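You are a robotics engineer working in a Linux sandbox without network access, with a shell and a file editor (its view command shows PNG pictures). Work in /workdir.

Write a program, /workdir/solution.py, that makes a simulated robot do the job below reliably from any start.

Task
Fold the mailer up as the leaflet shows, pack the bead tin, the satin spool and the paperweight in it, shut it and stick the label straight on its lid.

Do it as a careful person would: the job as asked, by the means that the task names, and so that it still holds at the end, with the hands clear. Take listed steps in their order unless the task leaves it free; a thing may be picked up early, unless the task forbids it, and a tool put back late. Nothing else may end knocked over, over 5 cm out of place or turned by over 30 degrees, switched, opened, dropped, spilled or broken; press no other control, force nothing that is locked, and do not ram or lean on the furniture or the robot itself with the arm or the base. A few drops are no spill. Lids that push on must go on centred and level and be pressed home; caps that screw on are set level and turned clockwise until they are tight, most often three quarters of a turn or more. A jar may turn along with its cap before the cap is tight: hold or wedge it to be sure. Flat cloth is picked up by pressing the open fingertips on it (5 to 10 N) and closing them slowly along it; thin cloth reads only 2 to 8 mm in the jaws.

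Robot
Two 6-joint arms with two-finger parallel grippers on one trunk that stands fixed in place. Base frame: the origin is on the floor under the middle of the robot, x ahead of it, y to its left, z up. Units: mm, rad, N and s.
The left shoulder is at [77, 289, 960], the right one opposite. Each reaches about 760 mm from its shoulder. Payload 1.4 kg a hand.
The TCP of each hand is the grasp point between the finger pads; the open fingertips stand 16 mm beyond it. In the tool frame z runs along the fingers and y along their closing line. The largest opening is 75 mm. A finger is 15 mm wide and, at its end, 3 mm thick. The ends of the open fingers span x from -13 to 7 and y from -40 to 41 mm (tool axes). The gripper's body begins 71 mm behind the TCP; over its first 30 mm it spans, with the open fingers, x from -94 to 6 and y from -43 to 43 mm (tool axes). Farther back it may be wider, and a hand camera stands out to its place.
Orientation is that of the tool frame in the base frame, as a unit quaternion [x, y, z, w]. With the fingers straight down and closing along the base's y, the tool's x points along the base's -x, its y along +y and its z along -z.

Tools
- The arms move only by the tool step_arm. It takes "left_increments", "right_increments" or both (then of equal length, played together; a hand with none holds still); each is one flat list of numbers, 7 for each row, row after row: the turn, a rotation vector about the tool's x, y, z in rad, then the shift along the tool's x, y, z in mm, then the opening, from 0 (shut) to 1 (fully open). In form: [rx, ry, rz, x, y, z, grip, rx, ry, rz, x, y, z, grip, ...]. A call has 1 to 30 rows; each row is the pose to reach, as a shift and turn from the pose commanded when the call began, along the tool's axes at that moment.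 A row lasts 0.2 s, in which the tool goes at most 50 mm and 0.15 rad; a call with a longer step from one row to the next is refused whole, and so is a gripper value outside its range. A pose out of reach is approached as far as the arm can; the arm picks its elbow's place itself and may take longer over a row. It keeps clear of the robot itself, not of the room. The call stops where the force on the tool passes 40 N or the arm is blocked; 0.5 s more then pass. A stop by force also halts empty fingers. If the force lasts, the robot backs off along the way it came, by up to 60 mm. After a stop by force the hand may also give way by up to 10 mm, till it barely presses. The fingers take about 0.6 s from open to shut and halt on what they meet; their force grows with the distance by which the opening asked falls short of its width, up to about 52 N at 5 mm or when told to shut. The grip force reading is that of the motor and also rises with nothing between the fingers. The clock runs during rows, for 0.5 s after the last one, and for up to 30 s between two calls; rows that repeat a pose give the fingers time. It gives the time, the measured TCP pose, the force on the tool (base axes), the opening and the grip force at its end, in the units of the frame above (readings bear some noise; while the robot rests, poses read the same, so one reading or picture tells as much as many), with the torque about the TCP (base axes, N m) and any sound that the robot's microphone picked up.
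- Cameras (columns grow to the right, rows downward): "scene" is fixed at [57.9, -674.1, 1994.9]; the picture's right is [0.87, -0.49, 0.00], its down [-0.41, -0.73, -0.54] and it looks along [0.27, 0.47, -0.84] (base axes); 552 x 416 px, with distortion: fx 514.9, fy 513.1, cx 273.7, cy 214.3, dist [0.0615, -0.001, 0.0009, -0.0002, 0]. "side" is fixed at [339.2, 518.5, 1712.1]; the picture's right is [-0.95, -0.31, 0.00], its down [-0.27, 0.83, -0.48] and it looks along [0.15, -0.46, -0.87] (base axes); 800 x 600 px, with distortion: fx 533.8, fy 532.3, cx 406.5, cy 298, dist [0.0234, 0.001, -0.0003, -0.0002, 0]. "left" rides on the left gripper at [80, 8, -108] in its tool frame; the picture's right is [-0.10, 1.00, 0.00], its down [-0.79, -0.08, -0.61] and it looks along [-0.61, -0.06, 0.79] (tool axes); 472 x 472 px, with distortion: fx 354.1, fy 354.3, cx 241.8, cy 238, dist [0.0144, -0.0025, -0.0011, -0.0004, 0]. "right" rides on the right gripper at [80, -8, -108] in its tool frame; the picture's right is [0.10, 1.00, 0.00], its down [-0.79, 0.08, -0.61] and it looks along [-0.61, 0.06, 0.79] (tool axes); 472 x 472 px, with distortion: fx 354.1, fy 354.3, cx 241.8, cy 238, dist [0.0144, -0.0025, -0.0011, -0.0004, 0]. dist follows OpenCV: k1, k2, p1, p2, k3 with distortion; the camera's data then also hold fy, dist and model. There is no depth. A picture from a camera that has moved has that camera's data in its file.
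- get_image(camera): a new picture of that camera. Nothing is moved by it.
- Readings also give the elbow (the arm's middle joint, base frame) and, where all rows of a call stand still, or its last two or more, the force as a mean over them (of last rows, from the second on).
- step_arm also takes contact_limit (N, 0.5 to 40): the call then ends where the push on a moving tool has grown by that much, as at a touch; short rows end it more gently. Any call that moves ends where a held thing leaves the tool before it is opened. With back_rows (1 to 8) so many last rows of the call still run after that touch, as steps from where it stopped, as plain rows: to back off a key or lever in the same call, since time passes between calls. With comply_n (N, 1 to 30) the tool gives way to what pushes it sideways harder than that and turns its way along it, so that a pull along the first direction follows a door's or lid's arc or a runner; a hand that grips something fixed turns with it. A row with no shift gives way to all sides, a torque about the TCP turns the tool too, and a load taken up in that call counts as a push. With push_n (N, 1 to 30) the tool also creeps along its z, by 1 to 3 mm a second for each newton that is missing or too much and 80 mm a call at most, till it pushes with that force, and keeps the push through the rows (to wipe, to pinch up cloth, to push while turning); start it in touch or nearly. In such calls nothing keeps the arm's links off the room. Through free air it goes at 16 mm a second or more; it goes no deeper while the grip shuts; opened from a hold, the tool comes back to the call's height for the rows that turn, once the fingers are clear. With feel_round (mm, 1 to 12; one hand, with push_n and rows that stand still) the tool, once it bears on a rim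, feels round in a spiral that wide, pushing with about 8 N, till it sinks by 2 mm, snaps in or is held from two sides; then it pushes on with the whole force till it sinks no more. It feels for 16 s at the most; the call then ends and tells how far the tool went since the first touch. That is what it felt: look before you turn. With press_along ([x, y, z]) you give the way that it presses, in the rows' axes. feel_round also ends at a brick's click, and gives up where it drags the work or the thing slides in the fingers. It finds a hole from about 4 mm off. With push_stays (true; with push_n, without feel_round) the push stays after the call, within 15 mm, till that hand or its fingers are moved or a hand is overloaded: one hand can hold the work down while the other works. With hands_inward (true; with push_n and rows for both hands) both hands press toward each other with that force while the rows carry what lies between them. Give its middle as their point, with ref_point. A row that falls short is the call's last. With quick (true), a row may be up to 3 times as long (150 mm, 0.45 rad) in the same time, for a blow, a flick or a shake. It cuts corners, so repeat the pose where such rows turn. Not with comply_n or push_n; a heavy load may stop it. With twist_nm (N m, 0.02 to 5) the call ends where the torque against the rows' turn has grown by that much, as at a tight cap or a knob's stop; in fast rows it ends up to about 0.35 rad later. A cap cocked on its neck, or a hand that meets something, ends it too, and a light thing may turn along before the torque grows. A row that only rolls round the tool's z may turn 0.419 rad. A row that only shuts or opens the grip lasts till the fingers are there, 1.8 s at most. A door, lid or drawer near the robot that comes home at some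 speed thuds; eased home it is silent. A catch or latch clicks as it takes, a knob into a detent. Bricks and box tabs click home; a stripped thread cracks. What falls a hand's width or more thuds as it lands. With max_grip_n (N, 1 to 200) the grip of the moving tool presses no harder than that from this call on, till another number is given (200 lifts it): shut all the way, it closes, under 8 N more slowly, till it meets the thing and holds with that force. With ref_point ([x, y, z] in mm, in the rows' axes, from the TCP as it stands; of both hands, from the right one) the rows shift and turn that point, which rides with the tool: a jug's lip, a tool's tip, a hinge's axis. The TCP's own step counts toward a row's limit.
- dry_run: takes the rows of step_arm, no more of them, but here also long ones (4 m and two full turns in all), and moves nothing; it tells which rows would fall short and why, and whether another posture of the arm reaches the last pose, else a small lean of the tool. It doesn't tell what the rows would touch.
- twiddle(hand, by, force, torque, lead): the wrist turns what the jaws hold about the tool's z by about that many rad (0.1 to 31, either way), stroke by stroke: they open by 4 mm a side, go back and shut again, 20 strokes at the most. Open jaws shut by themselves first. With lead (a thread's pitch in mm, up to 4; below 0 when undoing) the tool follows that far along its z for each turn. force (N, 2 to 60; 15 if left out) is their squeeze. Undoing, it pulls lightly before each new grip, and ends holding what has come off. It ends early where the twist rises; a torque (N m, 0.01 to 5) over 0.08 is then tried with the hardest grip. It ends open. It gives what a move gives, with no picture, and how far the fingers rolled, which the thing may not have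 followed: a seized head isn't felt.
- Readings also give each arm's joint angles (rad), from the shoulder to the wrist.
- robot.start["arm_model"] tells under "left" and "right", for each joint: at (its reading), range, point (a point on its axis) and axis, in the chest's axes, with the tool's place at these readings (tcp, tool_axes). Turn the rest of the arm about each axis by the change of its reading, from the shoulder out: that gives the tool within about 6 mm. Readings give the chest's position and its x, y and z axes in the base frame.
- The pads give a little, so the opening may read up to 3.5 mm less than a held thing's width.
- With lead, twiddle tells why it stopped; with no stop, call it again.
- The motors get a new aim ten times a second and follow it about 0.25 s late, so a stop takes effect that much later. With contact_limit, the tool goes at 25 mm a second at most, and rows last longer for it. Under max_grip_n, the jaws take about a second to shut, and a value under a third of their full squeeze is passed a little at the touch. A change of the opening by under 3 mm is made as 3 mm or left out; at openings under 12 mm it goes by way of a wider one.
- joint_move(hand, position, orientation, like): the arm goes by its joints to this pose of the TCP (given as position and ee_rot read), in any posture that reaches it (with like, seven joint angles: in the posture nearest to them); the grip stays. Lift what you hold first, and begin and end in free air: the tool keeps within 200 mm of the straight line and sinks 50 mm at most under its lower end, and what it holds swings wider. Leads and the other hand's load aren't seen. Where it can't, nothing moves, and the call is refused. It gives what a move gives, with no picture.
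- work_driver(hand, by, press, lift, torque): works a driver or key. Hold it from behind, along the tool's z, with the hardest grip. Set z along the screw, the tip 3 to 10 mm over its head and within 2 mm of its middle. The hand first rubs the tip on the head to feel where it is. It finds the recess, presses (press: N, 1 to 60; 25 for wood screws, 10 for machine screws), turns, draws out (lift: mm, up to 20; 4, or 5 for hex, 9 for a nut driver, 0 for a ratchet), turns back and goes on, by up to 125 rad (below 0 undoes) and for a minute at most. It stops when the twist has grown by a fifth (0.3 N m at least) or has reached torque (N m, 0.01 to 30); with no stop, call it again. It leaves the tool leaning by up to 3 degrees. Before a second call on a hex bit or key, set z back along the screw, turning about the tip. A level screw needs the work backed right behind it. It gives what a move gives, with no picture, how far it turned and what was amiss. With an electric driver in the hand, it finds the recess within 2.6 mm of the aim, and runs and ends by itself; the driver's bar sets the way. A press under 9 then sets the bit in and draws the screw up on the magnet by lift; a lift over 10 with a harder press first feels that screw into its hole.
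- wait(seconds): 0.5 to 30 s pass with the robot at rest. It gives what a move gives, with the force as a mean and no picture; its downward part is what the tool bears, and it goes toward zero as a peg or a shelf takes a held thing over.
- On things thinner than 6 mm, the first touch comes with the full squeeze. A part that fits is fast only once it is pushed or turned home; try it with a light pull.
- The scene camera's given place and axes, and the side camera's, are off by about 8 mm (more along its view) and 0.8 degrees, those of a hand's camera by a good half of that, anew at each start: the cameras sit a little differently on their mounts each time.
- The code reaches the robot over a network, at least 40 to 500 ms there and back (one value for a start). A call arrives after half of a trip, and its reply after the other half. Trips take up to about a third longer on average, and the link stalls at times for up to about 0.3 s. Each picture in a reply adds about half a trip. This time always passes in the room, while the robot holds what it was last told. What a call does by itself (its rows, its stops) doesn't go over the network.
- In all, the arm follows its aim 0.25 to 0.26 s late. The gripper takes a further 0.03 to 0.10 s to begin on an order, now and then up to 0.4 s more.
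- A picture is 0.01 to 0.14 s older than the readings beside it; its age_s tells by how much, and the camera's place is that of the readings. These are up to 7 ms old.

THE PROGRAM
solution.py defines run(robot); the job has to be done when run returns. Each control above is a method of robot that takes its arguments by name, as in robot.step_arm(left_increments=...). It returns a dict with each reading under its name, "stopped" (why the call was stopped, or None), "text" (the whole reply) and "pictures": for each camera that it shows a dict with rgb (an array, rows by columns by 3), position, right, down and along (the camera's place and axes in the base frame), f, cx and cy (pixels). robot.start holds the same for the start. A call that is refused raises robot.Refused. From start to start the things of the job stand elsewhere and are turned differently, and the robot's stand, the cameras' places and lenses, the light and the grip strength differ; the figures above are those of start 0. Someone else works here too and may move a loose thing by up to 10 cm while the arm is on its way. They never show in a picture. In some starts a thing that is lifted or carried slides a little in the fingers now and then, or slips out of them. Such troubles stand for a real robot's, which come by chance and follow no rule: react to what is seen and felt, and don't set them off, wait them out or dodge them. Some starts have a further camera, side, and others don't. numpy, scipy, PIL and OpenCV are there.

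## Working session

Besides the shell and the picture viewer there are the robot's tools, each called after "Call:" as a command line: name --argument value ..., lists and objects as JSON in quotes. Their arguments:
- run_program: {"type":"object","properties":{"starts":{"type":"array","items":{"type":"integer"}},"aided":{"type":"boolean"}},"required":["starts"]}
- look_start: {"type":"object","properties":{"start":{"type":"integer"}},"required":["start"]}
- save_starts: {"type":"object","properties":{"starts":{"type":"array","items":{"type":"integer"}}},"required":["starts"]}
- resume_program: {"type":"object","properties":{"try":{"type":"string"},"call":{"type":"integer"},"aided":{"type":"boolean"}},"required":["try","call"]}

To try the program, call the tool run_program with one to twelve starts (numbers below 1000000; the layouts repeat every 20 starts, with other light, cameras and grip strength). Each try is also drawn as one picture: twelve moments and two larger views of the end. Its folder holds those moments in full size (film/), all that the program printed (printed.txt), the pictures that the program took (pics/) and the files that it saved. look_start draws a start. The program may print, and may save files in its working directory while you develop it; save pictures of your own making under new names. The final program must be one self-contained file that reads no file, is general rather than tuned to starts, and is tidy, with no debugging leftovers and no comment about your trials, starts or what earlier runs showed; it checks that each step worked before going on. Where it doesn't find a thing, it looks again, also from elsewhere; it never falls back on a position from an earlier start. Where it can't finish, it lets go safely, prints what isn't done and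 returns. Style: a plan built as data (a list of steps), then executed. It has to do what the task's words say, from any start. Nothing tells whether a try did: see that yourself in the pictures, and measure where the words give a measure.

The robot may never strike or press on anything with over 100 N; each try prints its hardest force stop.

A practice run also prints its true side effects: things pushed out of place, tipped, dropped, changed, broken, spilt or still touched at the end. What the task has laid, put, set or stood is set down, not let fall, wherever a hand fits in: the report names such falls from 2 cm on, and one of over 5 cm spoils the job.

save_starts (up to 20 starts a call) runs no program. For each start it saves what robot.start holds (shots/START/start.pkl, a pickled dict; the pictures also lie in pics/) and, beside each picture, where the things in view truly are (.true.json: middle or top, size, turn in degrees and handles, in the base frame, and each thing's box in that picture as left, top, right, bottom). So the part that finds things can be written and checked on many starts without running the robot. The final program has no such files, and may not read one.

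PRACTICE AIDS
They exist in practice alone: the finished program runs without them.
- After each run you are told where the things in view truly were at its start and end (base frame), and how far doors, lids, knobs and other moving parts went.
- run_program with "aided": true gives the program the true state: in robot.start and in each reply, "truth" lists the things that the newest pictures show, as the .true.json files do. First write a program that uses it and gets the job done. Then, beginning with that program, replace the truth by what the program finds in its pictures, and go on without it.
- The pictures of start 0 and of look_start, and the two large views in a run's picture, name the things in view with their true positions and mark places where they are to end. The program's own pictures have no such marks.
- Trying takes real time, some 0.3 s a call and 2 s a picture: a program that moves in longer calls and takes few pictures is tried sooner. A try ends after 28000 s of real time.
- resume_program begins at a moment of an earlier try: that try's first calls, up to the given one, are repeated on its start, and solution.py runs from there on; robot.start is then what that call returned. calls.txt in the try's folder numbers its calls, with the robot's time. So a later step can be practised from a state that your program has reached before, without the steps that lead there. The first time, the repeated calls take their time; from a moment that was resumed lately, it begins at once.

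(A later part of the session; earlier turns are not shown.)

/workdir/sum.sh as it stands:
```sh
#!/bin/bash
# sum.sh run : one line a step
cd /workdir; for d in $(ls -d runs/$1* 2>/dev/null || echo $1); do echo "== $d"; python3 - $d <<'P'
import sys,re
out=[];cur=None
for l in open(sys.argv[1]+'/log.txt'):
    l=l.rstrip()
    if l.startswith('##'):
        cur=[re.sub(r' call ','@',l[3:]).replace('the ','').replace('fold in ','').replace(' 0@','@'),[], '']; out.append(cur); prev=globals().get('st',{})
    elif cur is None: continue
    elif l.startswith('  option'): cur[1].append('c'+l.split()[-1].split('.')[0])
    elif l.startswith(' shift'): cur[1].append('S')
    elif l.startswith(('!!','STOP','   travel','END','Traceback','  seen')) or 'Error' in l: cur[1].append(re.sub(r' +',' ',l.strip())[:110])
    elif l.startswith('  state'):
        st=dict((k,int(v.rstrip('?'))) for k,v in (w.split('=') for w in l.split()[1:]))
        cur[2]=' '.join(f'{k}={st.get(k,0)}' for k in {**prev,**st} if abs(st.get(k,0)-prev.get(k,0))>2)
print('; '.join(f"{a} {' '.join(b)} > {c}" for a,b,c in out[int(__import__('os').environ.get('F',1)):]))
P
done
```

```bash
cd /workdir && cat src/55_shift.py src/70_pack.py src/75_lid.py src/78_label.py
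```

```text
    def best_key(self, options, touching):
        """Of these (arm, key, cost), the one with most room at the key and on the way to it: (cost, arm, key)."""
        best = (np.inf,)
        for arm in self.arms:
            mine = [(key, cost) for a, key, cost in options if a is arm]
            if mine:
                rows, joints = self.key_rows(arm, [key.backed(up) for up in (0, 45) for key, _ in mine])
                room = np.min([100 * joints, *self.room(arm, rows, touching=touching).values()], axis=0).reshape(2, -1).min(axis=0)
                costs = 18 - np.minimum(room, 18) + [cost for _, cost in mine]
                best = min(best, (costs.min(), arm, mine[costs.argmin()][0]), key=lambda b: b[0])
        LOG('  best_key', round(best[0], 1), best[1].name, (self.box.inv() * best[2].pose).p, (self.box.inv() * best[2].pose).R.T.ravel())
        return best

    def reach(self, arm, key):
        """Bring the fingertips to a key along the fingers, having made up for what they miss by just before it."""
        self.travel(arm, key.backed(45).pose, key.opening)
        self.move(arm, key.backed(10).pose, key.backed(10).pose, step=10)
        key = key.aimed(key.backed(10).pose.p - arm.pose.p)
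        self.move(arm, key.pose, key.pose, step=4)
        return key

    # ------------------------------------------------------------ shifting the mailer

    def free_place(self, x, y, yaw):
        """The pose nearest to this one to which the mailer can be slid with room round it, and stays on the table."""
        poses = panel_poses(Pose(), self.angles)
        points = np.vstack([poses[name](np.c_[rim + (np.roll(rim, 1, axis=0) - rim) * t, np.zeros(len(rim))])
                            for name in PANELS for rim in [np.array(PANELS[name][3])] for t in (0, 0.33, 0.67)])
        places = [flat(x + dx, v, yaw) for dx in range(-70, 51, 10) for v in range(-120, 261, 10)]
        moved = np.array([[self.box.towards(place, t)(points) for t in (0, 0.3, 0.6, 1)] for place in places])
        gaps = np.min([thing.distance(moved).min(axis=2) for thing in self.things.values()], axis=0)
        costs = [((place.p[0] - x) / 14) ** 2 + ((place.p[1] - y) / 50) ** 2 + max(0, 66 - self.edge.inv()(place.p)[0]) ** 2 / 10 for place in places]
        costs += np.maximum(0, 28 - gaps[:, 3]) ** 2 / 20 + np.maximum(0, np.minimum(gaps[:, 0], 8) - gaps.min(axis=1)) ** 2
        return places[np.argmin(costs)]

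    def shift(self, target):
        LOG(' shift', target.p[:2], round(target.yaw))
        self.stirred = {"floor"}
        (self.slide if self.angles["front wall"] < 70 else self.drag)(target)

    def slide(self, target):
        """Slide the mailer over the table, with two fingertips on each of its side flaps."""
        start, keys = self.box, {}
        for arm in self.arms:
            grips = [Pose((0, arm.side * y, CARD + 6 * abs(R[2, 0])), R) for y in (115, 135, 180, 200) for yaw in range(-120, 121, 15)
                     for R in (hand(yaw) @ turn(Y, lean) for lean in (0, 15, -15, 30))]
            scores = []
            for self.box in (target, start):
                rows, joints = self.key_rows(arm, [Key(self.box * grip, PINS[1]).backed(up) for up in (0, 45) for grip in grips])
                scores += [joints * 100, *self.room(arm, rows, touching=[n for n in PANELS if "wall" in n and arm.name in n], other_rows=[]).values()]
                centres, radii = arm_balls(arm, rows)
                scores.append((arm.side * self.box.inv()(centres)[..., 1] - radii)[:, :-8].min(axis=1) - 10)
            scores = np.minimum(np.reshape(scores, (-1, len(grips))).min(axis=0), 20) - [10 * grip.R[2, 2] + 0.02 * abs(grip.p[1]) for grip in grips]
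            keys[arm] = grips[scores.argmax()]
            LOG('  slide', arm.name, scores.max(), keys[arm].p, keys[arm].R[:, 1], keys[arm].R[:, 2])
        for arm, grip in keys.items():
            self.pin(arm, Key(start * grip, PINS[1]), 6)
        count = 2 + int(max(np.linalg.norm((target * grip).p - (start * grip).p) for grip in keys.values()) / 4)
        rows = {}
        for arm, grip in keys.items():
            way = [start.towards(target, t) * grip for t in np.linspace(0, 1, count)]
            rows[arm] = arm.line(Press(2.5 * unit(way[-1].p - way[0].p) - 6 * Z), *way, way[-1])
        self.play(rows)
        for _ in range(3):
            lags = {arm: ((target * grip).p - arm.pose.p) * vec(1, 1, 0) for arm, grip in keys.items()}
            LOG('   lag', *lags.values())
            if np.linalg.norm(list(lags.values()), axis=1).max() > 3:
                self.play({arm: arm.line(*[arm.goal.shifted(lag)] * 2, step=4) for arm, lag in lags.items()})
        self.play({arm: arm.line(Press(-6 * Z), *[Pose((*arm.pose.p[:2], arm.goal.p[2]), arm.goal.R)] * 2, step=5) for arm in self.arms})
        self.box = target
        for arm in self.arms:
            self.unpin(arm, Key(arm.goal, PINS[1]))
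            self.leave(arm)

    def drag(self, target):
        """Slide the mailer by its front wall or, once it is shut, with two fingertips on its lid."""
        start, shut, options = self.box, self.angles["lid"] > 75, []
        for arm in self.arms:
            on_lid = [Key(start * Pose((0, 0, WALL + 6 * abs(R[2, 0])), R), PINS[0]) for yaw in range(-90, 91, 30) for R in (hand(yaw), hand(yaw) @ turn(Y, -15))]
            for key in on_lid if shut else [key for key, _ in self.pinches(arm, "front wall")]:
                joints = arm.posture([target * start.inv() * key.pose])[1][0]
                options.append((arm, key, 10 * (1 + key.pose.R[2, 2]) + 200 * max(0, 0.1 - joints)))
        cost, arm, key = self.best_key(options, ["lid" if shut else "front wall"])
        if cost > 26:
            raise Failed("no hand can slide the mailer")
        key = self.reach(arm, key)
        end = target * start.inv() * key.pose
        self.move(arm, Press(-5 * Z) if shut else 0.0, *[key.pose] * 5); show(self, 'pinched', arm)
        self.move(arm, end, end, end, step=6, swing=2); show(self, 'dragged', arm)
        self.box = target
        end = Pose((*arm.pose.p[:2], end.p[2]), end.R)
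        self.move(arm, Press(), key.opening, *[end] * 3, end.shifted(-45 * end.R[:, 2]), step=10)
        self.leave(arm)

    # ------------------------------------------------------------ packing

    def grasp_key(self, name):
        """The Key in which the right hand takes a thing by its sides, leaning so that it will fit into the mailer."""
        item = self.items[name]
        keys = [(self.right, Key(Pose(item.p - 12 * Z, hand(yaw) @ STOOP), OPENING), abs(yaw - 90 - self.box.yaw) / 60)
                for yaw in wrap(item.yaw + np.arange(0, 360, 90 if name == "paperweight" else 15))]
        return self.best_key(keys, [name, "board"])[2]

    def see_item(self, name, near):
        self.settle()
        return find_solid(self.view("right"), name, ITEMS[name], ITEM, near, range(-45, 45, 10) if name == "paperweight" else [0])

    def pick(self, name):
        """Go over a thing, and look till it is where the hand is headed for. Then lift it."""
        arm = self.right
        self.find_items(self.cameras)
        for _ in range(4):
            before = self.items[name]
            self.travel(arm, self.grasp_key(name).backed(60).pose, OPENING)
            self.note_item(name, self.see_item(name, before))
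            if np.linalg.norm(self.items[name].p - before.p) < 10 and abs(wrap(self.items[name].yaw - before.yaw, 90)) < 15:
                break
        key = self.reach(arm, self.grasp_key(name)); show(self, 'at', arm)
        self.move(arm, 0.0, *[key.pose] * 7, max_grip_n=20); show(self, 'grip', arm)
        if not 42 < arm.opening < 54:
            raise Failed(f"the fingers have not got the {name} squarely")
        arm.load = 28.0
        del self.things[name]
        self.move(arm, key.pose.shifted(70 * Z), step=12); show(self, 'up', arm)

    def pack(self, name, y, layer):
        """Take a thing from the board and set it down in the mailer."""
        def put():
            self.pick(name)
            self.travel(arm, over)
            near, width = place.shifted(12 * Z), arm.opening
            self.move(arm, rim, near, near, step=8); show(self, 'over', arm)
            down = place.shifted(near.p - arm.pose.p)
            self.move(arm, down, down.shifted(-3 * Z), down.shifted(-3 * Z), step=3); show(self, 'down', arm)
            arm.load = 0.0
            self.move(arm, width + 9, *[arm.goal] * 3, down.shifted(rim.p - place.p), over, OPENING, over, over, step=10, max_grip_n=200); show(self, 'out', arm)
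            self.done.add(name); items_in_box(self)
            self.leave(arm)

        arm, place = self.right, self.box * Pose((-2, y, CARD + ITEM * layer + 6), hand(90) @ STOOP)
        rim, over = place.shifted((64 - ITEM * layer) * Z), place.shifted(self.box.R @ vec(-10, 0, 82 - ITEM * layer))
        room = self.rate(arm, [Key(pose, 56) for pose in (place, place.towards(rim, 0.5), rim, over)], ["floor"])
        LOG('  place', room)
        return 16 - min(16, room[0]), put

    # ------------------------------------------------------------ shutting

    def fold_tuck(self):
        places = [(arm, "tuck", (267, arm.side * y)) for arm in self.arms for y in (0, 25)]
        return self.push(places, "tuck", 130, "lid", ((24, 1), (24, -1), (0, 0)), down=3)

    def fold_wing(self, side):
        """Push at the wing's foot, where that does not tip the lid."""
        s, wing = 1 if side == "left" else -1, side + " lid wing"
        places = [(getattr(self, side), wing, (x, s * y)) for x, y in ((150, 114), (156, 119))]
        return self.push(places, wing, 171, "front wall", ((24, 1), (24, -1), (0, 0)), lambda a, load: {"lid": self.angles["lid"] + load * np.interp(a, (20, 100, 150), (6, 0, -2))}, dwell=1 if self.angles[wing] < 60 else 8, down=6)

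    def shut_keys(self, y, yaw):
        """Take the fold between lid and tuck flap in the open jaws, swing it down so that the flap passes inside the front
        wall, and then press the lid home with the rear finger."""
        low, bent, tucked, keys = self.angles["lid"], self.angles["tuck"], 118, []
        states = [(low, a, 12, 0) for a in np.linspace(bent - 10, tucked, 6)]
        states += [(a, tucked, np.interp(a, (15, 55), (12, 20)), 0) for a in np.linspace(low, 70, 3 + int((70 - low) / 6))[1:]]
        states += [(70, 105, 14, 4), (70, 105, 8, 8), (70, 105, 3, 14), (71, 104, 0, 24), (74, 102, 0, 24), (78, 100, 0, 24), (84, 95, 0, 24), (90, 90, 0, 24), (92, 90, 0, 24)]
        for lid, tuck, lean, wider in states:
            poses = panel_poses(self.box, {**self.angles, "lid": lid, "tuck": tuck})
            R = self.box.R @ turn(Y, -lean) @ hand(yaw)
            back, on_lid, on_tuck = R[:, 1] * np.sign(R[:, 1] @ self.box.R[:, 0]), poses["lid"].R[:, 2], poses["tuck"].R[:, 2]
            if not wider:
                front = poses["tuck"]((221.5 + 42, y, 0))
                opening = max((front - poses["lid"].p) @ on_lid / -(back @ on_lid), (poses["lid"]((222.5, y, 0)) - front) @ back)
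                opening += np.interp(tuck, (95, tucked), (6, 0))
                rear, grasp = front + opening * back, (poses["lid"].inv()(front + opening * back), opening)
                bending = max(0, tuck - bent) / (peak_for(bent) - bent) * strength("tuck") / 42
                force = bending * on_tuck + np.interp(lid - low, (0, 10, 50), (0, 3, 4)) * on_lid
            else:
                rear, opening = poses["lid"](grasp[0]), min(72, grasp[1] + wider)
                force = np.interp(lid, (70, 84, 92), (3.5, 5, 10)) * on_lid
            keys.append(Key(Pose(rear - opening / 2 * back, R), opening, Press(force), {"lid": lid, "tuck": tuck}))
            keys[-1].firm = lid == 70 and not wider
        keys[-3].peak = True
        return [keys[0].backed(20)] + keys + [keys[-1].backed(5), keys[-1].backed(50)]

    def shut(self):
        def close():
            self.stirred = {"lid", "tuck", "left lid wing", "right lid wing"}
            self.travel(arm, keys[0].pose, keys[0].opening)
            off = self.track(arm, keys[1:-4])
            self.follow(arm, [key.aimed(off) for key in keys[-4:-2] + keys[-3:-2] * 4]); show(self, 'pressed', arm)
            self.follow(arm, keys[-2:], step=7); show(self, 'off')
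            self.angles.update(lid=90, tuck=90)
            self.leave(arm)

        options = [(arm, self.shut_keys(y * arm.side, yaw)) for arm in self.arms for y in (0, 15) for yaw in (-90, 90)]
        costs = [16 - min(16, self.rate(arm, keys, ["lid", "tuck"])[0]) for arm, keys in options]
        LOG('  shut', np.round(costs))
        arm, keys = options[int(np.argmin(costs))]
        return min(costs), close

    # ------------------------------------------------------------ labelling

    def label_key(self):
        """How well, and in what Key, the left hand can take the label by its free end and lay it on the lid."""
        arm, lid = self.left, self.box * Pose((0, 0, WALL + CARD))
        grips = [Pose((-15 - 13 * cosd(pitch), 0, 13 * sind(pitch)), turn(Y, pitch - 90) @ hand(yaw) @ turn(Y, spin))
                 for pitch in (20, 27, 34, 41, 48) for yaw in (-90, 90) for spin in range(-60, 61, 15)]
        rows, joints = self.key_rows(arm, [Key(lid * grip.shifted(d), 0) for d in ((-40, 0, 12), (0, 0, 0), (12, 0, 45), (12, 0, 85)) for grip in grips])
        later = np.min([100 * joints, *self.room(arm, rows, touching=LID_PANELS).values()], axis=0).reshape(4, -1).min(axis=0)
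        later = np.minimum(later, 100 * arm.posture([self.items["label"] * grip.shifted((20, 0, 85)) for grip in grips])[1])
        options = [(arm, Key(self.items["label"] * grip, 56), -12 * grip.R[2, 2] + 8 * abs(grip.R[1, 2]) + 2 * max(0, 8 - room)) for grip, room in zip(grips, later)]
        return self.best_key(options, ["feeder"])[::2]

    def peel(self):
        """Pinch the label's free end and lift it off its feeder. Tells where the fingertips hold it."""
        self.find_feeder(self.cameras)
        arm, label, key = self.left, self.items["label"], self.label_key()[1]
        grip = label.inv() * key.pose
        key = self.reach(arm, key); show(self, 'at', arm); zoom(self, 'at', label.p)
        self.move(arm, 0.0, *[key.pose] * 6); show(self, 'shut', arm); zoom(self, 'shut', label.p)
        LOG('  held', label.inv()(arm.pose.p), grip.p, grip.R[:, 2])
        self.move(arm, key.pose.shifted(label.R @ vec(8, 0, 40)), key.pose.shifted(label.R @ vec(20, 0, 85)), step=4); show(self, 'up', arm); zoom(self, 'up', label.p)
        return grip

    def dab_key(self, x, arms):
        """How well, by which hand and in what Key two fingertips can best bear on the lid."""
        keys = [(arm, Key(self.box * Pose((x, 0, WALL + CARD + 6 * abs(R[2, 0])), R), 30), 5 * (1 + R[2, 2]) + abs(yaw) / 30)
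                for arm in arms for yaw in (-90, -45, 0, 45, 90) for lean in (0, 15, -15, 30, -30) for R in [hand(yaw) @ turn(Y, lean)]]
        return self.best_key(keys, ["lid"])

    def lay(self, grip):
        """Set the label's far end on the lid, let the rest down after it, and hold it there while the left hand lets go."""
        def at(a, up=0):
            return self.box * grip.shifted((60 - 60 * cosd(a), 0, WALL + CARD + up + 60 * sind(a)))

        arm, slope = self.left, np.degrees(np.arccos(abs(grip.R[2, 1]))) + 7
        arm.load = 55.0
        self.travel(arm, at(slope, 45))
        arm.load = 0.0
        self.move(arm, *[at(slope, 12)] * 2, step=5); show(self, 'over', arm); zoom(self, 'over', self.box((0, 0, 65)))
        off = at(slope, 12).p - arm.pose.p
        self.move(arm, *[at(a).shifted(off) for a in (*np.linspace(slope, 0, 5), 0)], step=3); show(self, 'lay', arm); zoom(self, 'lay', self.box((0, 0, 65)), 110, 'right', *self.fixed)
        pin = self.dab_key(18, [self.right])[2]
        self.pin(self.right, pin, 8); show(self, 'pin', self.right); zoom(self, 'pin', self.box((0, 0, 65)))
        here = arm.goal
        self.move(arm, 14, *[here] * 4, *[here.shifted(self.box.R @ vec(-d, 0, 4 + d / 5)) for d in (15, 40)], step=3); show(self, 'out', arm); zoom(self, 'out', self.box((0, 0, 65)))
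        self.leave(arm)
        self.unpin(self.right, pin)
        self.leave(self.right)
        self.done.add("label")

    def lay_label(self):
        return self.label_key()[0], lambda: self.lay(self.peel())

    def press_label(self):
        def dab():
            for x in (30, 0, -30):
                self.pin(arm, key.shifted(x * self.box.R[:, 0]), 10); show(self, 'dab', arm)
                self.unpin(arm, key)
            self.leave(arm); zoom(self, 'end', self.box((0, 0, 65)))
            self.done.add("label pressed")

        cost, arm, key = self.dab_key(0, self.arms)
        return cost, dab
```

```bash
cd /workdir && cat src/80_plan.py src/90_run.py dev/help.py dev/e1.py dev/e2.py dev/off.py dev/mock.py
```

```text
    # ------------------------------------------------------------ working through the plan

    def near(self, place):
        off = self.box.p - place.p
        return abs(off[0]) < 15 and abs(off[1]) < 45 and abs(wrap(self.box.yaw - place.yaw)) < 8

    def attempt(self, step):
        """Slide the mailer to the first of the step's places that leaves the hands room, and do the step."""
        here, options, first = self.box, [], self.tries[step.name] // 2
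        for i in range(len(step.places)):
            place = self.free_place(*step.places[(first + i) % len(step.places)])
            self.box = here if self.near(place) else place
            options.append((*step.way(self), place))
            self.box = here
            LOG('  option', place.p[:2], round(place.yaw), round(options[-1][0], 1))
            if options[-1][0] <= step.fair:
                break
        cost, action, place = min(options, key=lambda option: option[0]) if options else (*step.way(self), None)
        if place and not self.near(place):
            for _ in range(3):
                if not self.near(place):
                    self.shift(place)
                    self.look()
            cost, action = step.way(self)
        if cost > 60:
            raise Failed("the hands have no room for it")
        action()

    def work(self, steps):
        """Do each step till it is seen to be done, having made good what it needs."""
        for step in steps:
            while not step.done(self, self.tries[step.name]):
                if self.tries[step.name] >= step.tries:
                    raise Unfinished(f"could not {step.name}")
                self.work(step.needs)
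                LOG('##', step.name, self.tries[step.name], 'call', self.robot.n)
                try:
                    self.attempt(step)
                except (Failed, self.robot.Refused) as trouble:
                    print(f"{step.name}: {trouble}"); LOG('!! ', step.name, trouble)
                    self.let_go()
                self.tries[step.name] += 1
                if "set up" in self.done:
                    self.look()

    def rolled(self, side):
        return self.angles[side + " wall top"] + self.angles[side + " inner wall"]

    def locked(self, side):
        return self.angles[side + " outer wall"] >= 82 and self.rolled(side) >= 165


# ---------------------------------------------------------------- the plan

# done(job, tries) tells whether the step has worked; way(job) gives how tight it is and the action. places are those
# (x, y, yaw) that the mailer may be slid to for it, fair is the tightness at which a place is taken without more ado.
Step = namedtuple("Step", "name done way places fair needs tries", defaults=((), 12, (), 5))

ASKEW = [(370, 40, -25), (345, 40, -25), (400, 40, 0), (370, 40, 25)]
SQUARE = {"right": [(383, 200, 0), (365, 200, -10), (400, 200, 10), (383, 40, 0)],
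          "left": [(385, -20, 0), (385, -100, 0), (365, -60, -10), (400, -60, 10)]}
NEAR = [(360, 40, 0), (380, 40, -12), (380, 40, 12)]
PACKING = [(360, 70, -28), (345, 40, -35), (375, 40, -15)]
LABELLING = [(385, 100, -25), (385, 100, -40), (385, 100, 0), (385, 100, 20)]


def bent(panel, angle):
    """Card springs back, so a little less is asked for after each try."""
    return lambda job, tries: job.angles[panel] >= angle - 2 * tries


def noted(what):
    return lambda job, tries: what in job.done


def ear_steps(places, *sides):
    return [Step(f"fold in the {ear}", bent(ear, 80), partial(Job.fold_ear, ear=ear), places, 20)
            for end in ("back", "front") for side in sides for ear in [f"{side} {end} ear"]]


def side_steps(side):
    places = SQUARE[side]
    start = Step(f"crease the {side} side", lambda job, tries: job.rolled(side) >= 25 - tries, partial(Job.start_side, side=side), places, 22)
    walls = [Step("square the front wall", bent("front wall", 86), Job.raise_front, places, 30),
             Step("square the back wall", bent("back wall", 86), Job.raise_back, places, 45)]
    roll = Step(f"roll the {side} side", lambda job, tries: job.locked(side), partial(Job.roll_side, side=side), places, 16,
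                [start, *ear_steps(places, side), *walls])
    return [roll, Step(f"lock the {side} tabs", lambda job, tries: job.locked(side) and side + " tabs" in job.done,
                       partial(Job.seat, side=side), places, 20, [roll])]


FLAPS = [Step("fold the tuck flap", bent("tuck", 62), Job.fold_tuck, NEAR, 30),
         *[Step(f"fold the {side} wing", bent(side + " lid wing", 88), partial(Job.fold_wing, side=side), NEAR, 20) for side in SIDES]]
PLAN = [Step("find the things", noted("set up"), Job.set_up, tries=3),
        Step("start the back wall", bent("back wall", 22), partial(Job.start_wall, end="back"), ASKEW),
        Step("start the front wall", bent("front wall", 30), partial(Job.start_wall, end="front"), ASKEW),
        Step("raise the front wall", bent("front wall", 86), Job.raise_front, ASKEW),
        Step("lift the back wall", bent("back wall", 52), Job.lift_back, ASKEW),
        Step("raise the back wall", bent("back wall", 86), Job.raise_back, ASKEW),
        *ear_steps(SQUARE["right"], "right", "left"), *side_steps("right"), *side_steps("left"),
        *[Step(f"pack the {name}", noted(name), partial(Job.pack, name=name, y=y, layer=layer), PACKING, 20)
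          for name, y, layer in (("paperweight", 33, 0), ("satin spool", -33, 0), ("bead tin", 33, 1))],
        *FLAPS,
        Step("shut the lid", bent("lid", 86), Job.shut, LABELLING, 14, FLAPS),
        Step("lay the label on the lid", noted("label"), Job.lay_label, LABELLING, 24),
        Step("press the label on", noted("label pressed"), Job.press_label)]


def run(robot):
    job = Job(robot)
    for i, step in enumerate(PLAN):
        try:
            job.work([step])
        except (Unfinished, Failed, robot.Refused) as trouble:
            job.let_go()
            print(f"Stopped: {trouble}. Not done: {'; '.join(step.name for step in PLAN[i:])}.")
            return
    print("The mailer is folded, packed, shut and labelled.")


import pickle, os, base64, zlib, traceback
np.set_printoptions(precision=1, suppress=True, linewidth=200)
RESUME = None
PARTS = 3
def LOG(*a):
    print(*a, file=open('log.txt', 'a'))
class Proxy:
    def __init__(s, r, n=0):
        s.r, s.n, s.start, s.Refused = r, n, r.start, r.Refused; s.mark = 0; s.truth = {}; s.fresh = set(); s.note(r.start); s.npic = 0
    def note(s, r):
        if 'truth' in r:
            s.fresh = {t['name'] for t in r['truth']}
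            for t in r['truth']: s.truth[t['name']] = dict(t, seen=s.n)
    def __getattr__(s, k):
        def f(*a, **kw):
            r = getattr(s.r, k)(*a, **kw); s.n += 1; s.note(r)
            if k == 'get_image': s.lastpic = r
            if 'text' in r:
                odd = [l for l in r['text'].split('\n') if l and not l.startswith(('t:', 'left_', 'right_', 'chest', 'left joints', 'right joints', 'taken'))]
                if odd or r.get('stopped'): LOG('   call', s.n, odd, r.get('stopped'))
            return r
        return f
def _plain(o):
    if isinstance(o, Pose): return ('__pose', o.p, o.R)
    if isinstance(o, Camera): return None
    if isinstance(o, Slab): return ('__slab', _plain(vars(o)))
    if isinstance(o, dict): return {k: _plain(v) for k, v in o.items() if not isinstance(k, Arm)}
    if isinstance(o, list): return [_plain(v) for v in o]
    return o
def _rich(o):
    if isinstance(o, tuple) and len(o) == 2 and isinstance(o[0], str) and o[0] == '__slab':
        b = Slab.__new__(Slab); vars(b).update(_rich(o[1])); return b
    if isinstance(o, tuple) and len(o) == 3 and isinstance(o[0], str) and o[0] == '__pose': return Pose(o[1], o[2])
    if isinstance(o, dict): return {k: _rich(v) for k, v in o.items()}
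    if isinstance(o, list): return [_rich(v) for v in o]
    return o
def state(j):
    return dict(n=j.robot.n, job=_plain({k: v for k, v in vars(j).items() if k not in ('robot', 'reply', 'left', 'right', 'arms')}), arms=[_plain(vars(a)) for a in j.arms])
def ckpt(j, name):
    pickle.dump(state(j), open(f'ck_{name}.pkl', 'wb')); LOG('== ckpt', name, 'call', j.robot.n, 't', j.reply['t'])
def load_state(j, S):
    j.arms = []
    for d in S['arms']:
        a = Arm.__new__(Arm); a.wrench = np.zeros(6); a.load = 0.0; vars(a).update(_rich(d)); j.arms.append(a)
    j.angles = dict.fromkeys(PANELS, 0.0); j.things = {}; j.down = 0; j.middle = 80
    j.left, j.right = j.arms; vars(j).update(_rich(S['job']))
def begin(robot):
    if RESUME is None:
        j = Job(Proxy(robot)); j.resumed = False; return j
    S = pickle.loads(zlib.decompress(base64.b64decode(RESUME)))
    j = Job.__new__(Job); j.robot = Proxy(robot, S['n']); load_state(j, S); j.resumed = True
    j.reply = robot.start if 't' in robot.start else {'t': 0}
    return j
SHORT = {'left': 'L', 'right': 'R', 'front': 'f', 'back': 'b', 'wall': 'w', 'ear': 'e', 'outer': 'o', 'inner': 'i', 'top': 't', 'lid': 'lid', 'wing': 'wg'}
def hinges(j):
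    T = j.robot.truth
    if 'mailer' not in T: return ''
    m = T['mailer']
    return "M%.0f,%.0f,%.0f" % tuple(m['centre']) + f" {m['yaw']+90:.0f} t{m['tilt']} " + ' '.join(''.join(SHORT.get(w, w) for w in n.split()[1:]) + f"={t['now']:.1f}" for n, t in T.items() if 'now' in t and n in j.robot.fresh and changed(n, t['now']))
_was = {}
def changed(n, v):
    if abs(v - _was.get(n, 0)) < .9: return False
    _was[n] = v; return True
def show(j, tag, *arms):
    if tag == 'off': j.robot.mark = j.robot.n
    s = ''
    for a in arms:
        B = j.box.inv(); s += f" {a.name[0]} at{B(a.pose.p)} err{B.R @ (a.pose.p - a.goal.p)} felt{B.R @ a.felt} op{a.opening}"
    LOG(f'{j.robot.n} {tag}{s} | {hinges(j)}'.replace('[ ', '[').replace('  ', ' '))
def snap(j, tag, *names):
    out = []
    for n in names or ('side',):
        c = j.picture(n); im = c.rgb
        if n in j.fixed:
            u, v = c.at(j.fixed[n]).project(j.box((30, 0, 50))); r = c.focal[0] * 260 / np.linalg.norm(j.fixed[n].p - j.box.p); k = 236 / r
            im = cv2.warpAffine(im, np.array([[k, 0, 236 - k * u], [0, k, 236 - k * v]]), (472, 472), flags=cv2.INTER_CUBIC)
        cv2.imwrite(f's{j.robot.n:03d}_{tag}_{n}.png', im[..., ::-1]); out.append(c)
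    LOG(f'{j.robot.n} snap {tag} | {hinges(j)}')
    return out
def run(robot):
    j = begin(robot)
    try:
        experiment(j)
    except Exception:
        LOG(traceback.format_exc()[-900:]); print('EXC')
def tru(j, name):
    return j.robot.truth['mailer ' + name]['now']
def sync(j):
    """box pose from the truth (the model's frame is off the true one by a fixed pose)"""
    m = j.robot.truth['mailer']; T = flat(*m['centre'][:2], m['yaw'] + 90)
    if not hasattr(j, 'off'): j.off = j.box * T.inv()
    j.box = j.off * T
    for n, t in j.robot.truth.items():
        if 'now' in t and t['seen'] >= j.robot.mark: j.angles[n[7:].replace(' flap', '').replace('lid tuck','tuck')] = t['now']
def slide_to(j, x, y, yaw):
    for _ in range(3):
        sync(j); T = j.off * flat(x, y, yaw); D = j.box.inv() * T
        if np.linalg.norm(D.p) < 12 and abs(D.yaw) < 4: break
        j.slide(T)
        if MOCK: break
    sync(j)
MOCK = False
LAYOUTS = [([473, 375, -3], [479, -275, -8]), ([316, 414, -6], [378, -198, 14]), ([380, 499, 4], [388, -188, 157]), ([433, 442, -23], [382, -226, 15]), ([407, 473, -7], [390, -173, 14]), ([422, 376, -17], [450, -258, 9]), ([467, 346, -11], [420, -302, 3]), ([371, 490, 2], [297, -200, -4]), ([314, 480, -26], [359, -187, -12]), ([464, 511, -30], [463, -103, 0]), ([373, 363, 13], [370, -294, 8]), ([374, 392, -7], [361, -253, 2]), ([413, 430, 10], [455, -244, 155]), ([498, 459, -29], [474, -177, 18]), ([408, 413, -17], [398, -209, 16]), ([474, 324, 5], [427, -343, 0]), ([389, 331, 23], [328, -302, 4]), ([381, 425, 34], [303, -222, -16]), ([432, 378, -24], [430, -289, 3]), ([338, 528, -5], [374, -119, 7])]
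def true_things(j, n):
    f, b = LAYOUTS[n % 20]; off = getattr(j, 'off', Pose())
    j.things = dict(feeder=block(off * flat(*f), 62, 62, 76), board=block(off * flat(*b), 130, 60, 28))
def pname(n): return n[7:].replace(' flap', '')
def sync(j):
    m = j.robot.truth['mailer']; T = flat(*m['centre'][:2], m['yaw'] + 90)
    if not hasattr(j, 'off'): j.off = j.box * T.inv()
    j.box = j.off * T
    seen = {pname(n): t for n, t in j.robot.truth.items() if 'now' in t and t['seen'] >= j.robot.mark}
    for n, t in seen.items(): j.angles[n] = t['now']
    def up(n): return [] if n == 'floor' else [n] + up(PANELS[n][0])
    miss = sorted({p for n in seen for p in up(n)} - set(seen))
    if miss:
        def f(v):
            P = panel_poses(T, {**j.angles, **dict(zip(miss, v))}); out = [(v - [j.angles[k] for k in miss]) * .05]
            for n, t in seen.items():
                o = np.array(PANELS[n][3]); out.append(P[n]((*(o.min(0) + o.max(0)) / 2, 1.1)) - t['centre'])
            return np.concatenate(out)
        j.angles.update(zip(miss, least_squares(f, [j.angles[k] for k in miss], loss='soft_l1').x))
    LOG('  state', ' '.join(''.join(SHORT.get(w, w) for w in n.split()) + f"={a:.0f}" + '?' * (n not in seen) for n, a in j.angles.items() if abs(a) > 3))
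def S(j,tag,ck=False,**mock):
    snap(j,tag); sync(j)
    if MOCK: j.angles.update({k.replace('_',' '):v for k,v in mock.items()})
    if ck: ckpt(j,tag)
DEEP=False
def adopt(j, n):
    j.robot.n = n
    if not MOCK: j.read(j.robot.start)
    for a in j.arms:
        if not MOCK: a.sent, a.aim, a.grip = a.tcp, a.q.copy(), a.opening / 75
        a.wrench = np.zeros(6)

def true_items(j):
    T = j.robot.truth
    if MOCK: T = {t['name']: t for t in __import__('json').load(open('/workdir/shots/14/pics/000_scene.true.json'))['things']}
    j.items = {n: j.off * flat(*T[n]['centre'][:2], T[n]['yaw'], T[n]['foot_top_z'][1]) for n in ('bead tin', 'satin spool', 'paperweight', 'label') if n in T}
def items_in_box(j):
    T = j.robot.truth
    if not MOCK: LOG('  items', [(n, j.box.inv()(j.off(T[n]['centre'])), T[n]['yaw'], T[n]['tilt']) for n in ('bead tin', 'satin spool', 'paperweight', 'label') if n in j.robot.fresh])
def zoom(j, tag, at, r=110, *names):
    for n in names or ('side',):
        c = j.picture(n); u, v = c.at(j.fixed[n]).project(at); k = 236 / (c.focal[0] * r / np.linalg.norm(j.fixed[n].p - at))
        cv2.imwrite(f's{j.robot.n:03d}_{tag}_{n}.png', cv2.warpAffine(c.rgb, np.array([[k, 0, 236 - k * u], [0, k, 236 - k * v]]), (472, 472), flags=cv2.INTER_CUBIC)[..., ::-1])
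    label_state(j, tag)
def label_state(j, tag):
    if not MOCK and 'label' in j.robot.fresh:
        t = j.robot.truth['label']; LOG('  label', tag, {k: v for k, v in t.items() if k not in ('name', 'box', 'seen')}, 'in box', j.box.inv()(j.off(t['centre'])), round(t['yaw'] + 90 + j.off.yaw - j.box.yaw, 1))
def look(j, arm, target, d, pitch, yaw):
    R = hand(yaw) @ turn(Y, pitch); M = arm.true_mount()
    j.travel(arm, Pose(np.array(target, float) - R @ (M.p + d * M.R[:, 2]), R), 75); j.settle()

# ---- final-architecture helpers
JOB = None
PARTS = 99
def solid_error(name, pose):
    T = JOB.robot.truth if JOB else {}
    if name not in T or not hasattr(JOB, 'off'): return ''
    t = T[name]; P = JOB.off.inv() * pose
    return 'err', P.p[:2] - t['centre'][:2], round(wrap(P.yaw - t['yaw'], 90), 1)
def true_state(j):
    k = copy.copy(j); k.angles = dict(j.angles); sync(k); j.off = k.off
    return k.box, k.angles
TRUST = True
SEE = getattr(Job, 'estimate', None)
def dev_estimate(j, cameras):
    aided = 'mailer' in j.robot.truth
    j.looks = getattr(j, 'looks', 0) + 1
    D = dict(prior=state(j), cams=[(n, j.robot.n - len(cameras) + 1 + i, c.pose.p, c.pose.R) for i, (n, c) in enumerate(zip(('left', 'right', *j.fixed), cameras))])
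    if aided:
        j.robot.mark = j.robot.n - len(cameras) + 1
        box, angles = true_state(j); D.update(box=(box.p, box.R), angles=angles, truth=j.robot.truth, mark=j.robot.mark)
    if not MOCK: pickle.dump(D, open(f'look_{j.looks:02d}.pkl', 'wb'))
    if SEE and not MOCK and not (aided and TRUST == 2):
        SEE(j, cameras)
        if aided:
            d = box.inv() * j.box; LOG('  seen', d.p[:2], round(d.yaw, 1), ' '.join(''.join(SHORT.get(w, w) for w in n.split()) + f"{j.angles[n] - a:+.0f}" for n, a in angles.items() if abs(j.angles[n] - a) > 2.5))
        else: LOG('  state', ' '.join(''.join(SHORT.get(w, w) for w in n.split()) + f"={a:.0f}" for n, a in j.angles.items() if abs(a) > 3))
    if aided and TRUST: j.box, j.angles = box, angles
    if MOCK: mock_effects(j)
    LOG(f'  look {j.looks} call {j.robot.n} box', j.box.p[:2], round(j.box.yaw), 'cpu', round(__import__('time').process_time()), __import__('time').strftime('%M:%S'))
    st = j.stirred; j.stirred = set(); pickle.dump(state(j), open(f'ck_{j.looks}.pkl', 'wb')); j.stirred = st
Job.estimate = dev_estimate
def mock_effects(j):
    A = j.angles
    for n in j.stirred - {'floor'}:
        if n in ('front wall', 'back wall') and A[n] > 80: A[n] = 90
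        if 'ear' in n and A[n] < 60: A[n] = 0
        if 'ear' in n and A[n] > 60: A[n] = 86
    if 'lid' in j.stirred and A['lid'] < 80: A['lid'] = 0
_find_blank = Job.find_blank
def dev_find_blank(j):
    out = _find_blank(j)
    if 'mailer' in j.robot.truth:
        m = j.robot.truth['mailer']; j.off = j.box * flat(*m['centre'][:2], m['yaw'] + 90).inv(); LOG(' off', j.off(m['centre']) - m['centre'], round(j.off.yaw, 1))
    return out
Job.find_blank = dev_find_blank
def zoom(j, tag, at, r=110, *names):
    if MOCK or not ZOOM: return
    for n in names or [list(j.fixed)[-1]]:
        c = j.view(n); u, v = c.project(at); k = 236 / (c.focal[0] * r / np.linalg.norm(c.pose.p - at))
        cv2.imwrite(f's{j.robot.n:03d}_{tag}_{n}.png', cv2.warpAffine(c.rgb, np.array([[k, 0, 236 - k * u], [0, k, 236 - k * v]]), (472, 472), flags=cv2.INTER_CUBIC)[..., ::-1])
    label_state(j, tag)
ZOOM = True
def whole(j, until=None):
    global JOB
    JOB = j
    j.stage = getattr(j, 'stage', 0); j.tries = Counter(j.tries)
    if j.resumed: j.cameras = j.views()
    for j.stage in range(j.stage, len(PLAN)):
        if PLAN[j.stage].name == until: break
        try: j.work([PLAN[j.stage]])
        except (Unfinished, Failed) as e:
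            LOG('STOP', e); print('STOP', e); j.let_go(); return
    LOG('END cpu', round(__import__('time').process_time())); print('END', sum(j.tries.values()), 'tries', j.reply['t'])

def experiment(j):
    whole(j)

def experiment(j):
    whole(j, "start the back wall")
# offline helpers
import glob,json,pickle,sys,os
src=''.join(open(f).read() for f in sorted(glob.glob('/workdir/src/[0-8]*.py')))+open('/workdir/dev/help.py').read()
exec(compile(src,'lib','exec'))
def LOG(*a): print(*a)
def pic(path):
    d=json.load(open(path.replace('.png','.json'))); d['rgb']=cv2.imread(path)[...,::-1]; return Camera(d)
def load_ck(run,name):
    j=Job.__new__(Job); load_state(j,pickle.load(open(rundir(run)+f'/ck_{name}.pkl','rb'))); return j
def nominal_q(a,cam,q0):
    T=cam.pose*a.mount.inv()
    def f(q):
        p,R,_,_=a.chain(q); return np.r_[(p-T.p)/200,log_rot(R@T.R.T)]
    return least_squares(f,q0).x
def views(run, j, which=None):
    """calibrated cameras of all pictures of a run: (name, number, camera)"""
    out=[]
    for f in sorted(glob.glob(rundir(run)+'/pics/*.png')):
        n,name=os.path.basename(f)[:-4].split('_')
        if int(n)==0 or (which and not which(int(n))): continue
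        c=pic(f)
        if name in j.fixed: c.pose=j.fixed[name]
        else:
            a=getattr(j,name); q=nominal_q(a,c,a.posture([c.pose*a.mount.inv()*Pose(TIP)])[0][0]); c.pose=Pose(*a.true_chain(q)[:2])*a.true_mount()
        out.append((name,int(n),c))
    return out
def rundir(run): return f'/workdir/runs/{run}' if os.path.isdir(f'/workdir/runs/{run}') else glob.glob(f'/workdir/runs/{run}*')[0]
# dry check of solution.py against a kinematic stand-in: python3 dev/mock.py [start]
import sys,pickle,os,shutil
MD=os.environ.get('MD','/tmp/mock'); os.makedirs(MD,exist_ok=True); os.chdir(MD)
for f in os.listdir('.'): os.remove(f)
exec(compile(open('/workdir/solution.py').read(),'solution.py','exec'))
class Mock:
    class Refused(Exception): pass
    def __init__(s,n):
        s.start=pickle.load(open(f'/workdir/shots/{n%20}/start.pkl','rb')); s.t=0
        s.arms=[Arm(s.start,k) for k in ('left','right')]
        if RESUME:
            j=Job.__new__(Job); load_state(j,pickle.loads(zlib.decompress(base64.b64decode(RESUME)))); s.arms=j.arms
        s.start.update(s.reply(),pictures=s.start['pictures'])
    def reply(s):
        r=dict(t=s.t,stopped=None,text='',pictures={})
        for a in s.arms:
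            q=np.zeros(7); q[a.joints]=a.q; p,R,_,_=a.chain(a.q)
            r.update({a.name+'_position':p,a.name+'_ee_rot':Rotation.from_matrix(R).as_quat(),a.name+'_joint angles':q,a.name+'_opening':a.grip*75,a.name+'_contact_force':[0,0,0],a.name+'_finger_force':0})
        return r
    def step_arm(s,**k):
        for a in s.arms:
            rows=k.get(a.name+'_increments')
            if rows is None: continue
            base=a.sent; rows=np.reshape(rows,(-1,7))
            for r in rows:
                T=base*Pose(r[3:6],exp_rot(r[:3]))
                def f(q):
                    p,R,_,_=a.chain(q); return np.r_[(p-T.p)/200,log_rot(R@T.R.T)]
                q0=a.qc if hasattr(a,'qc') else a.q
                a.qc=least_squares(f,q0).x; a.drift=np.clip(a.drift+(a.qc-q0)/.004,-1,1)
            a.q=a.qc-a.drift*STICTION; a.sent=T; a.grip=rows[-1,6]
        s.t+=.2*max(len(v)/7 for n,v in k.items() if n.endswith("increments"))+.5
        return s.reply()
    def wait(s,seconds): s.t+=seconds; return s.reply()
    def get_image(s,camera): return dict(text='',pictures={camera:s.start['pictures'][camera]})
MOCK=True
Arm.pose=property(lambda a:a.goal)
import json,glob
N=int(sys.argv[1]) if len(sys.argv)>1 else 14
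T={}
for f in glob.glob(f'/workdir/shots/{N%20}/pics/*.true.json'):
    for t in json.load(open(f))['things']: T[t['name']]=t
def mock_set_up(j):
    def f():
        m=T['mailer']; j.box=flat(*m['centre'][:2],m['yaw']+90); fe,b=LAYOUTS[N%20]
        j.edge=flat(j.box.p[0]-165,0,0); foot=flat(j.box(FLAT_EDGES[0])[:,0].max()+25,j.box.p[1],0)
        j.things={'leaflet':Slab(foot * Pose(R=turn(Y, -66)), [(-20, 260), (340, 260), (340, -260), (-20, -260)], -100, 4),'board':block(flat(*b),133,63,10),'feeder':block(flat(*fe),62,62,76)}
        for n in ITEMS: j.note_item(n,flat(*T[n]['centre'][:2],T[n]['yaw']))
        j.items['label']=flat(*fe,815)*Pose((-39,0,0)); j.done.add('set up')
    return 0,f
PLAN[0]=PLAN[0]._replace(way=mock_set_up)
Job.view=lambda j,n:Camera(j.robot.start['pictures'][n])
Job.find_items=Job.find_feeder=lambda j,c:None
Job.see_item=lambda j,n,near:near
_reply=Mock.reply
def reply(s):
    r=_reply(s)
    if s.arms[1].grip==0: r['right_opening']=48
    return r
Mock.reply=reply
import time; t0=time.time()
m=Mock(N); run(m)
L=open('log.txt').read() if os.path.exists('log.txt') else ''
print('mock',N,'t',round(m.t),'cpu',round(time.time()-t0), L[L.find('Traceback'):][-900:] if 'Traceback' in L or 'Error' in L or 'Failed' in L else 'ok')
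```

```bash
cd /workdir && ./sum.sh 084 | cut -c1-4500
```

```text
== runs/084_start0
start back wall@83 c6 S !! start the back wall the arm stopped short: stopped in row 13 (left hand): the force on the tool passed its  > Rbe=3; start back wall 1@121 c6 > Rbe=21 bw=33; start front wall@150 c5 > fw=52; raise front wall@179 c2 > fw=79 lid=-4 Lfe=-3 Rfe=-10; raise front wall 1@199 c0 > fw=89 Rfe=-13; lift back wall@219 c3 > bw=59 lid=0 Lfe=0 Rbe=16; raise back wall@239 c47 c2 S > fw=86 bw=88 Rbe=-6; right back ear@277 c7 S > bw=81 Rbe=87; left back ear@313 c19 > bw=70 Lbe=82; right front ear@336 c4 travel left 3 right front ear 57 > fw=82 Rfe=88; left front ear@359 c3 > Lfe=89; crease right side@381 c1 > lid=3 Rwt=19 Riw=10; square front wall@399 c0 > fw=87; square back wall@415 c11 > bw=88 lid=0; roll right side@436 c10 > Rbe=90 Rwt=70 Riw=109 Row=90; lock right tabs@474 c0 > ; crease left side@485 c12 S !! crease the left side the arm stopped short: out of reach travel left 3 other arm 8 > ; crease left side 1@502 c13 > Lwt=23 Liw=4; roll left side@521 c6 !! roll the left side the card does not give way > Lwt=64 Rfe=86 Row=52 Rwt=54 Riw=63 Low=17; square front wall 1@546 c8 > ; roll left side 1@562 c17 c17 c17 c12 S > Lfe=78 Lwt=84 Liw=0; square back wall 1@610 c19 S travel right 3 tuck 58 > bw=88 Rbe=85; roll left side 2@642 cinf cinf cinf cinf S !! roll the left side the hands have no room for it > ; roll left side 3@662 cinf cinf cinf cinf !! roll the left side the hands have no room for it > ; roll left side 4@669 cinf cinf cinf cinf S !! roll the left side the hands have no room for it STOP could not roll the left side > fw=82 bw=85
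== runs/084_start15
start back wall@82 c6 S > bw=22 Rbe=46; start front wall@129 c6 > bw=3 fw=50; raise front wall@157 c2 > fw=85 bw=0 Lfe=-13 Rfe=-20; lift back wall@178 c46 c46 c63 c161 > fw=90 Lfe=-6 bw=3; lift back wall 1@199 c51 c51 c62 c160 S S S > bw=0; lift back wall 2@255 c51 c63 c160 c51 S > fw=72 Lfe=-9 Rfe=-15; lift back wall 3@289 c51 c63 c160 c52 S > ; lift back wall 4@321 c63 c160 c51 c51 S STOP could not lift the back wall > fw=76
== runs/084_start2
start back wall@85 c29 c14 c10 S > bw=33 Rbe=16; start front wall@128 c6 S > bw=30 fw=50; raise front wall@177 c2 > fw=83 Lfe=-3 Rfe=-13; raise front wall 1@198 c0 > fw=89; lift back wall@216 c7 > bw=64; raise back wall@236 c9 > fw=72 bw=88; right back ear@263 c6 S S S > bw=78 Rfe=-10 Rbe=87; left back ear@323 c4 S S S !! fold in the left back ear the left hand cannot reach [546. 237. 750.] > ; left back ear 1@375 c4 S S S > Lfe=0 Lbe=82; right front ear@437 c4 S S S > fw=78 Rfe=91; left front ear@497 c4 S > fw=82 Lfe=88; crease right side@532 c7 > Riw=39; square front wall@550 c0 > fw=86; square back wall@565 c37 > bw=89; roll right side@587 c0 > Riw=86 Row=91 Rwt=86; lock right tabs@624 c1 !! lock the right tabs the arm stopped short: out of reach > fw=89; lock right tabs 1@640 c1 > Rfe=73; crease left side@651 c13 S !! crease the left side the arm stopped short: out of reach > ; crease left side 1@668 c11 S !! crease the left side the arm stopped short: out of reach > ; crease left side 2@685 c11 S > Row=0 Rwt=0 Riw=0 Lwt=23 Liw=7; square back wall 1@716 c41 S > bw=89; roll left side@748 cinf cinf cinf c29 S > bw=64 Lbe=-16 Lwt=70 Liw=107 Low=90; lock left tabs@799 c0 S > lid=-4; pack paperweight@822 c116 c6 S !! pack the paperweight the paperweight is not to be seen where it should be > lid=0; pack paperweight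 1@845 c116 c5 !! pack the paperweight the paperweight is not to be seen where it should be > ; pack paperweight 2@858 c5 !! pack the paperweight the paperweight is not to be seen where it should be > ; pack paperweight 3@870 c5 !! pack the paperweight the paperweight is not to be seen where it should be > ; pack paperweight 4@881 c116 c116 c5 !! pack the paperweight the paperweight is not to be seen where it should be STOP could not pack the paperweight > 
== runs/084_start9
start back wall@82 c14 c14 c7 S > bw=33 Lbe=22; start front wall@125 c16 c27 c19 cinf S travel left 3 trunk 28 > bw=30 fw=52; raise front wall@176 c5 > fw=85 Lfe=-4 Rfe=-11; lift back wall@201 c2 > bw=61 Lbe=17; raise back wall@220 c1 > fw=70 bw=90 Lbe=-15; right back ear@245 c9 S S S > bw=87 Rfe=-8 Rbe=82 Rlidwg=10; left back ear@312 c13 S S S !! fold in the left back ear the hands have no room for it > bw=81 Rbe=22 Row=4; left back ear 1@356 c986 c16 S S S !! fold in the left back ear the hands have no room for it > Row=0; left back ear 2@402 c17 S S S !! fold in the left back ear the hands have no room for it > Row=5; left back ear 3@446 c17 S S S !! fold in the left back ear the hands have no room for it > Row=0; left back ear 4@491 c30 c985 c987 c28 S S S !! fold in the left back ear the hands have no room for it STOP could not fold in the left back ear > Row=6
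```

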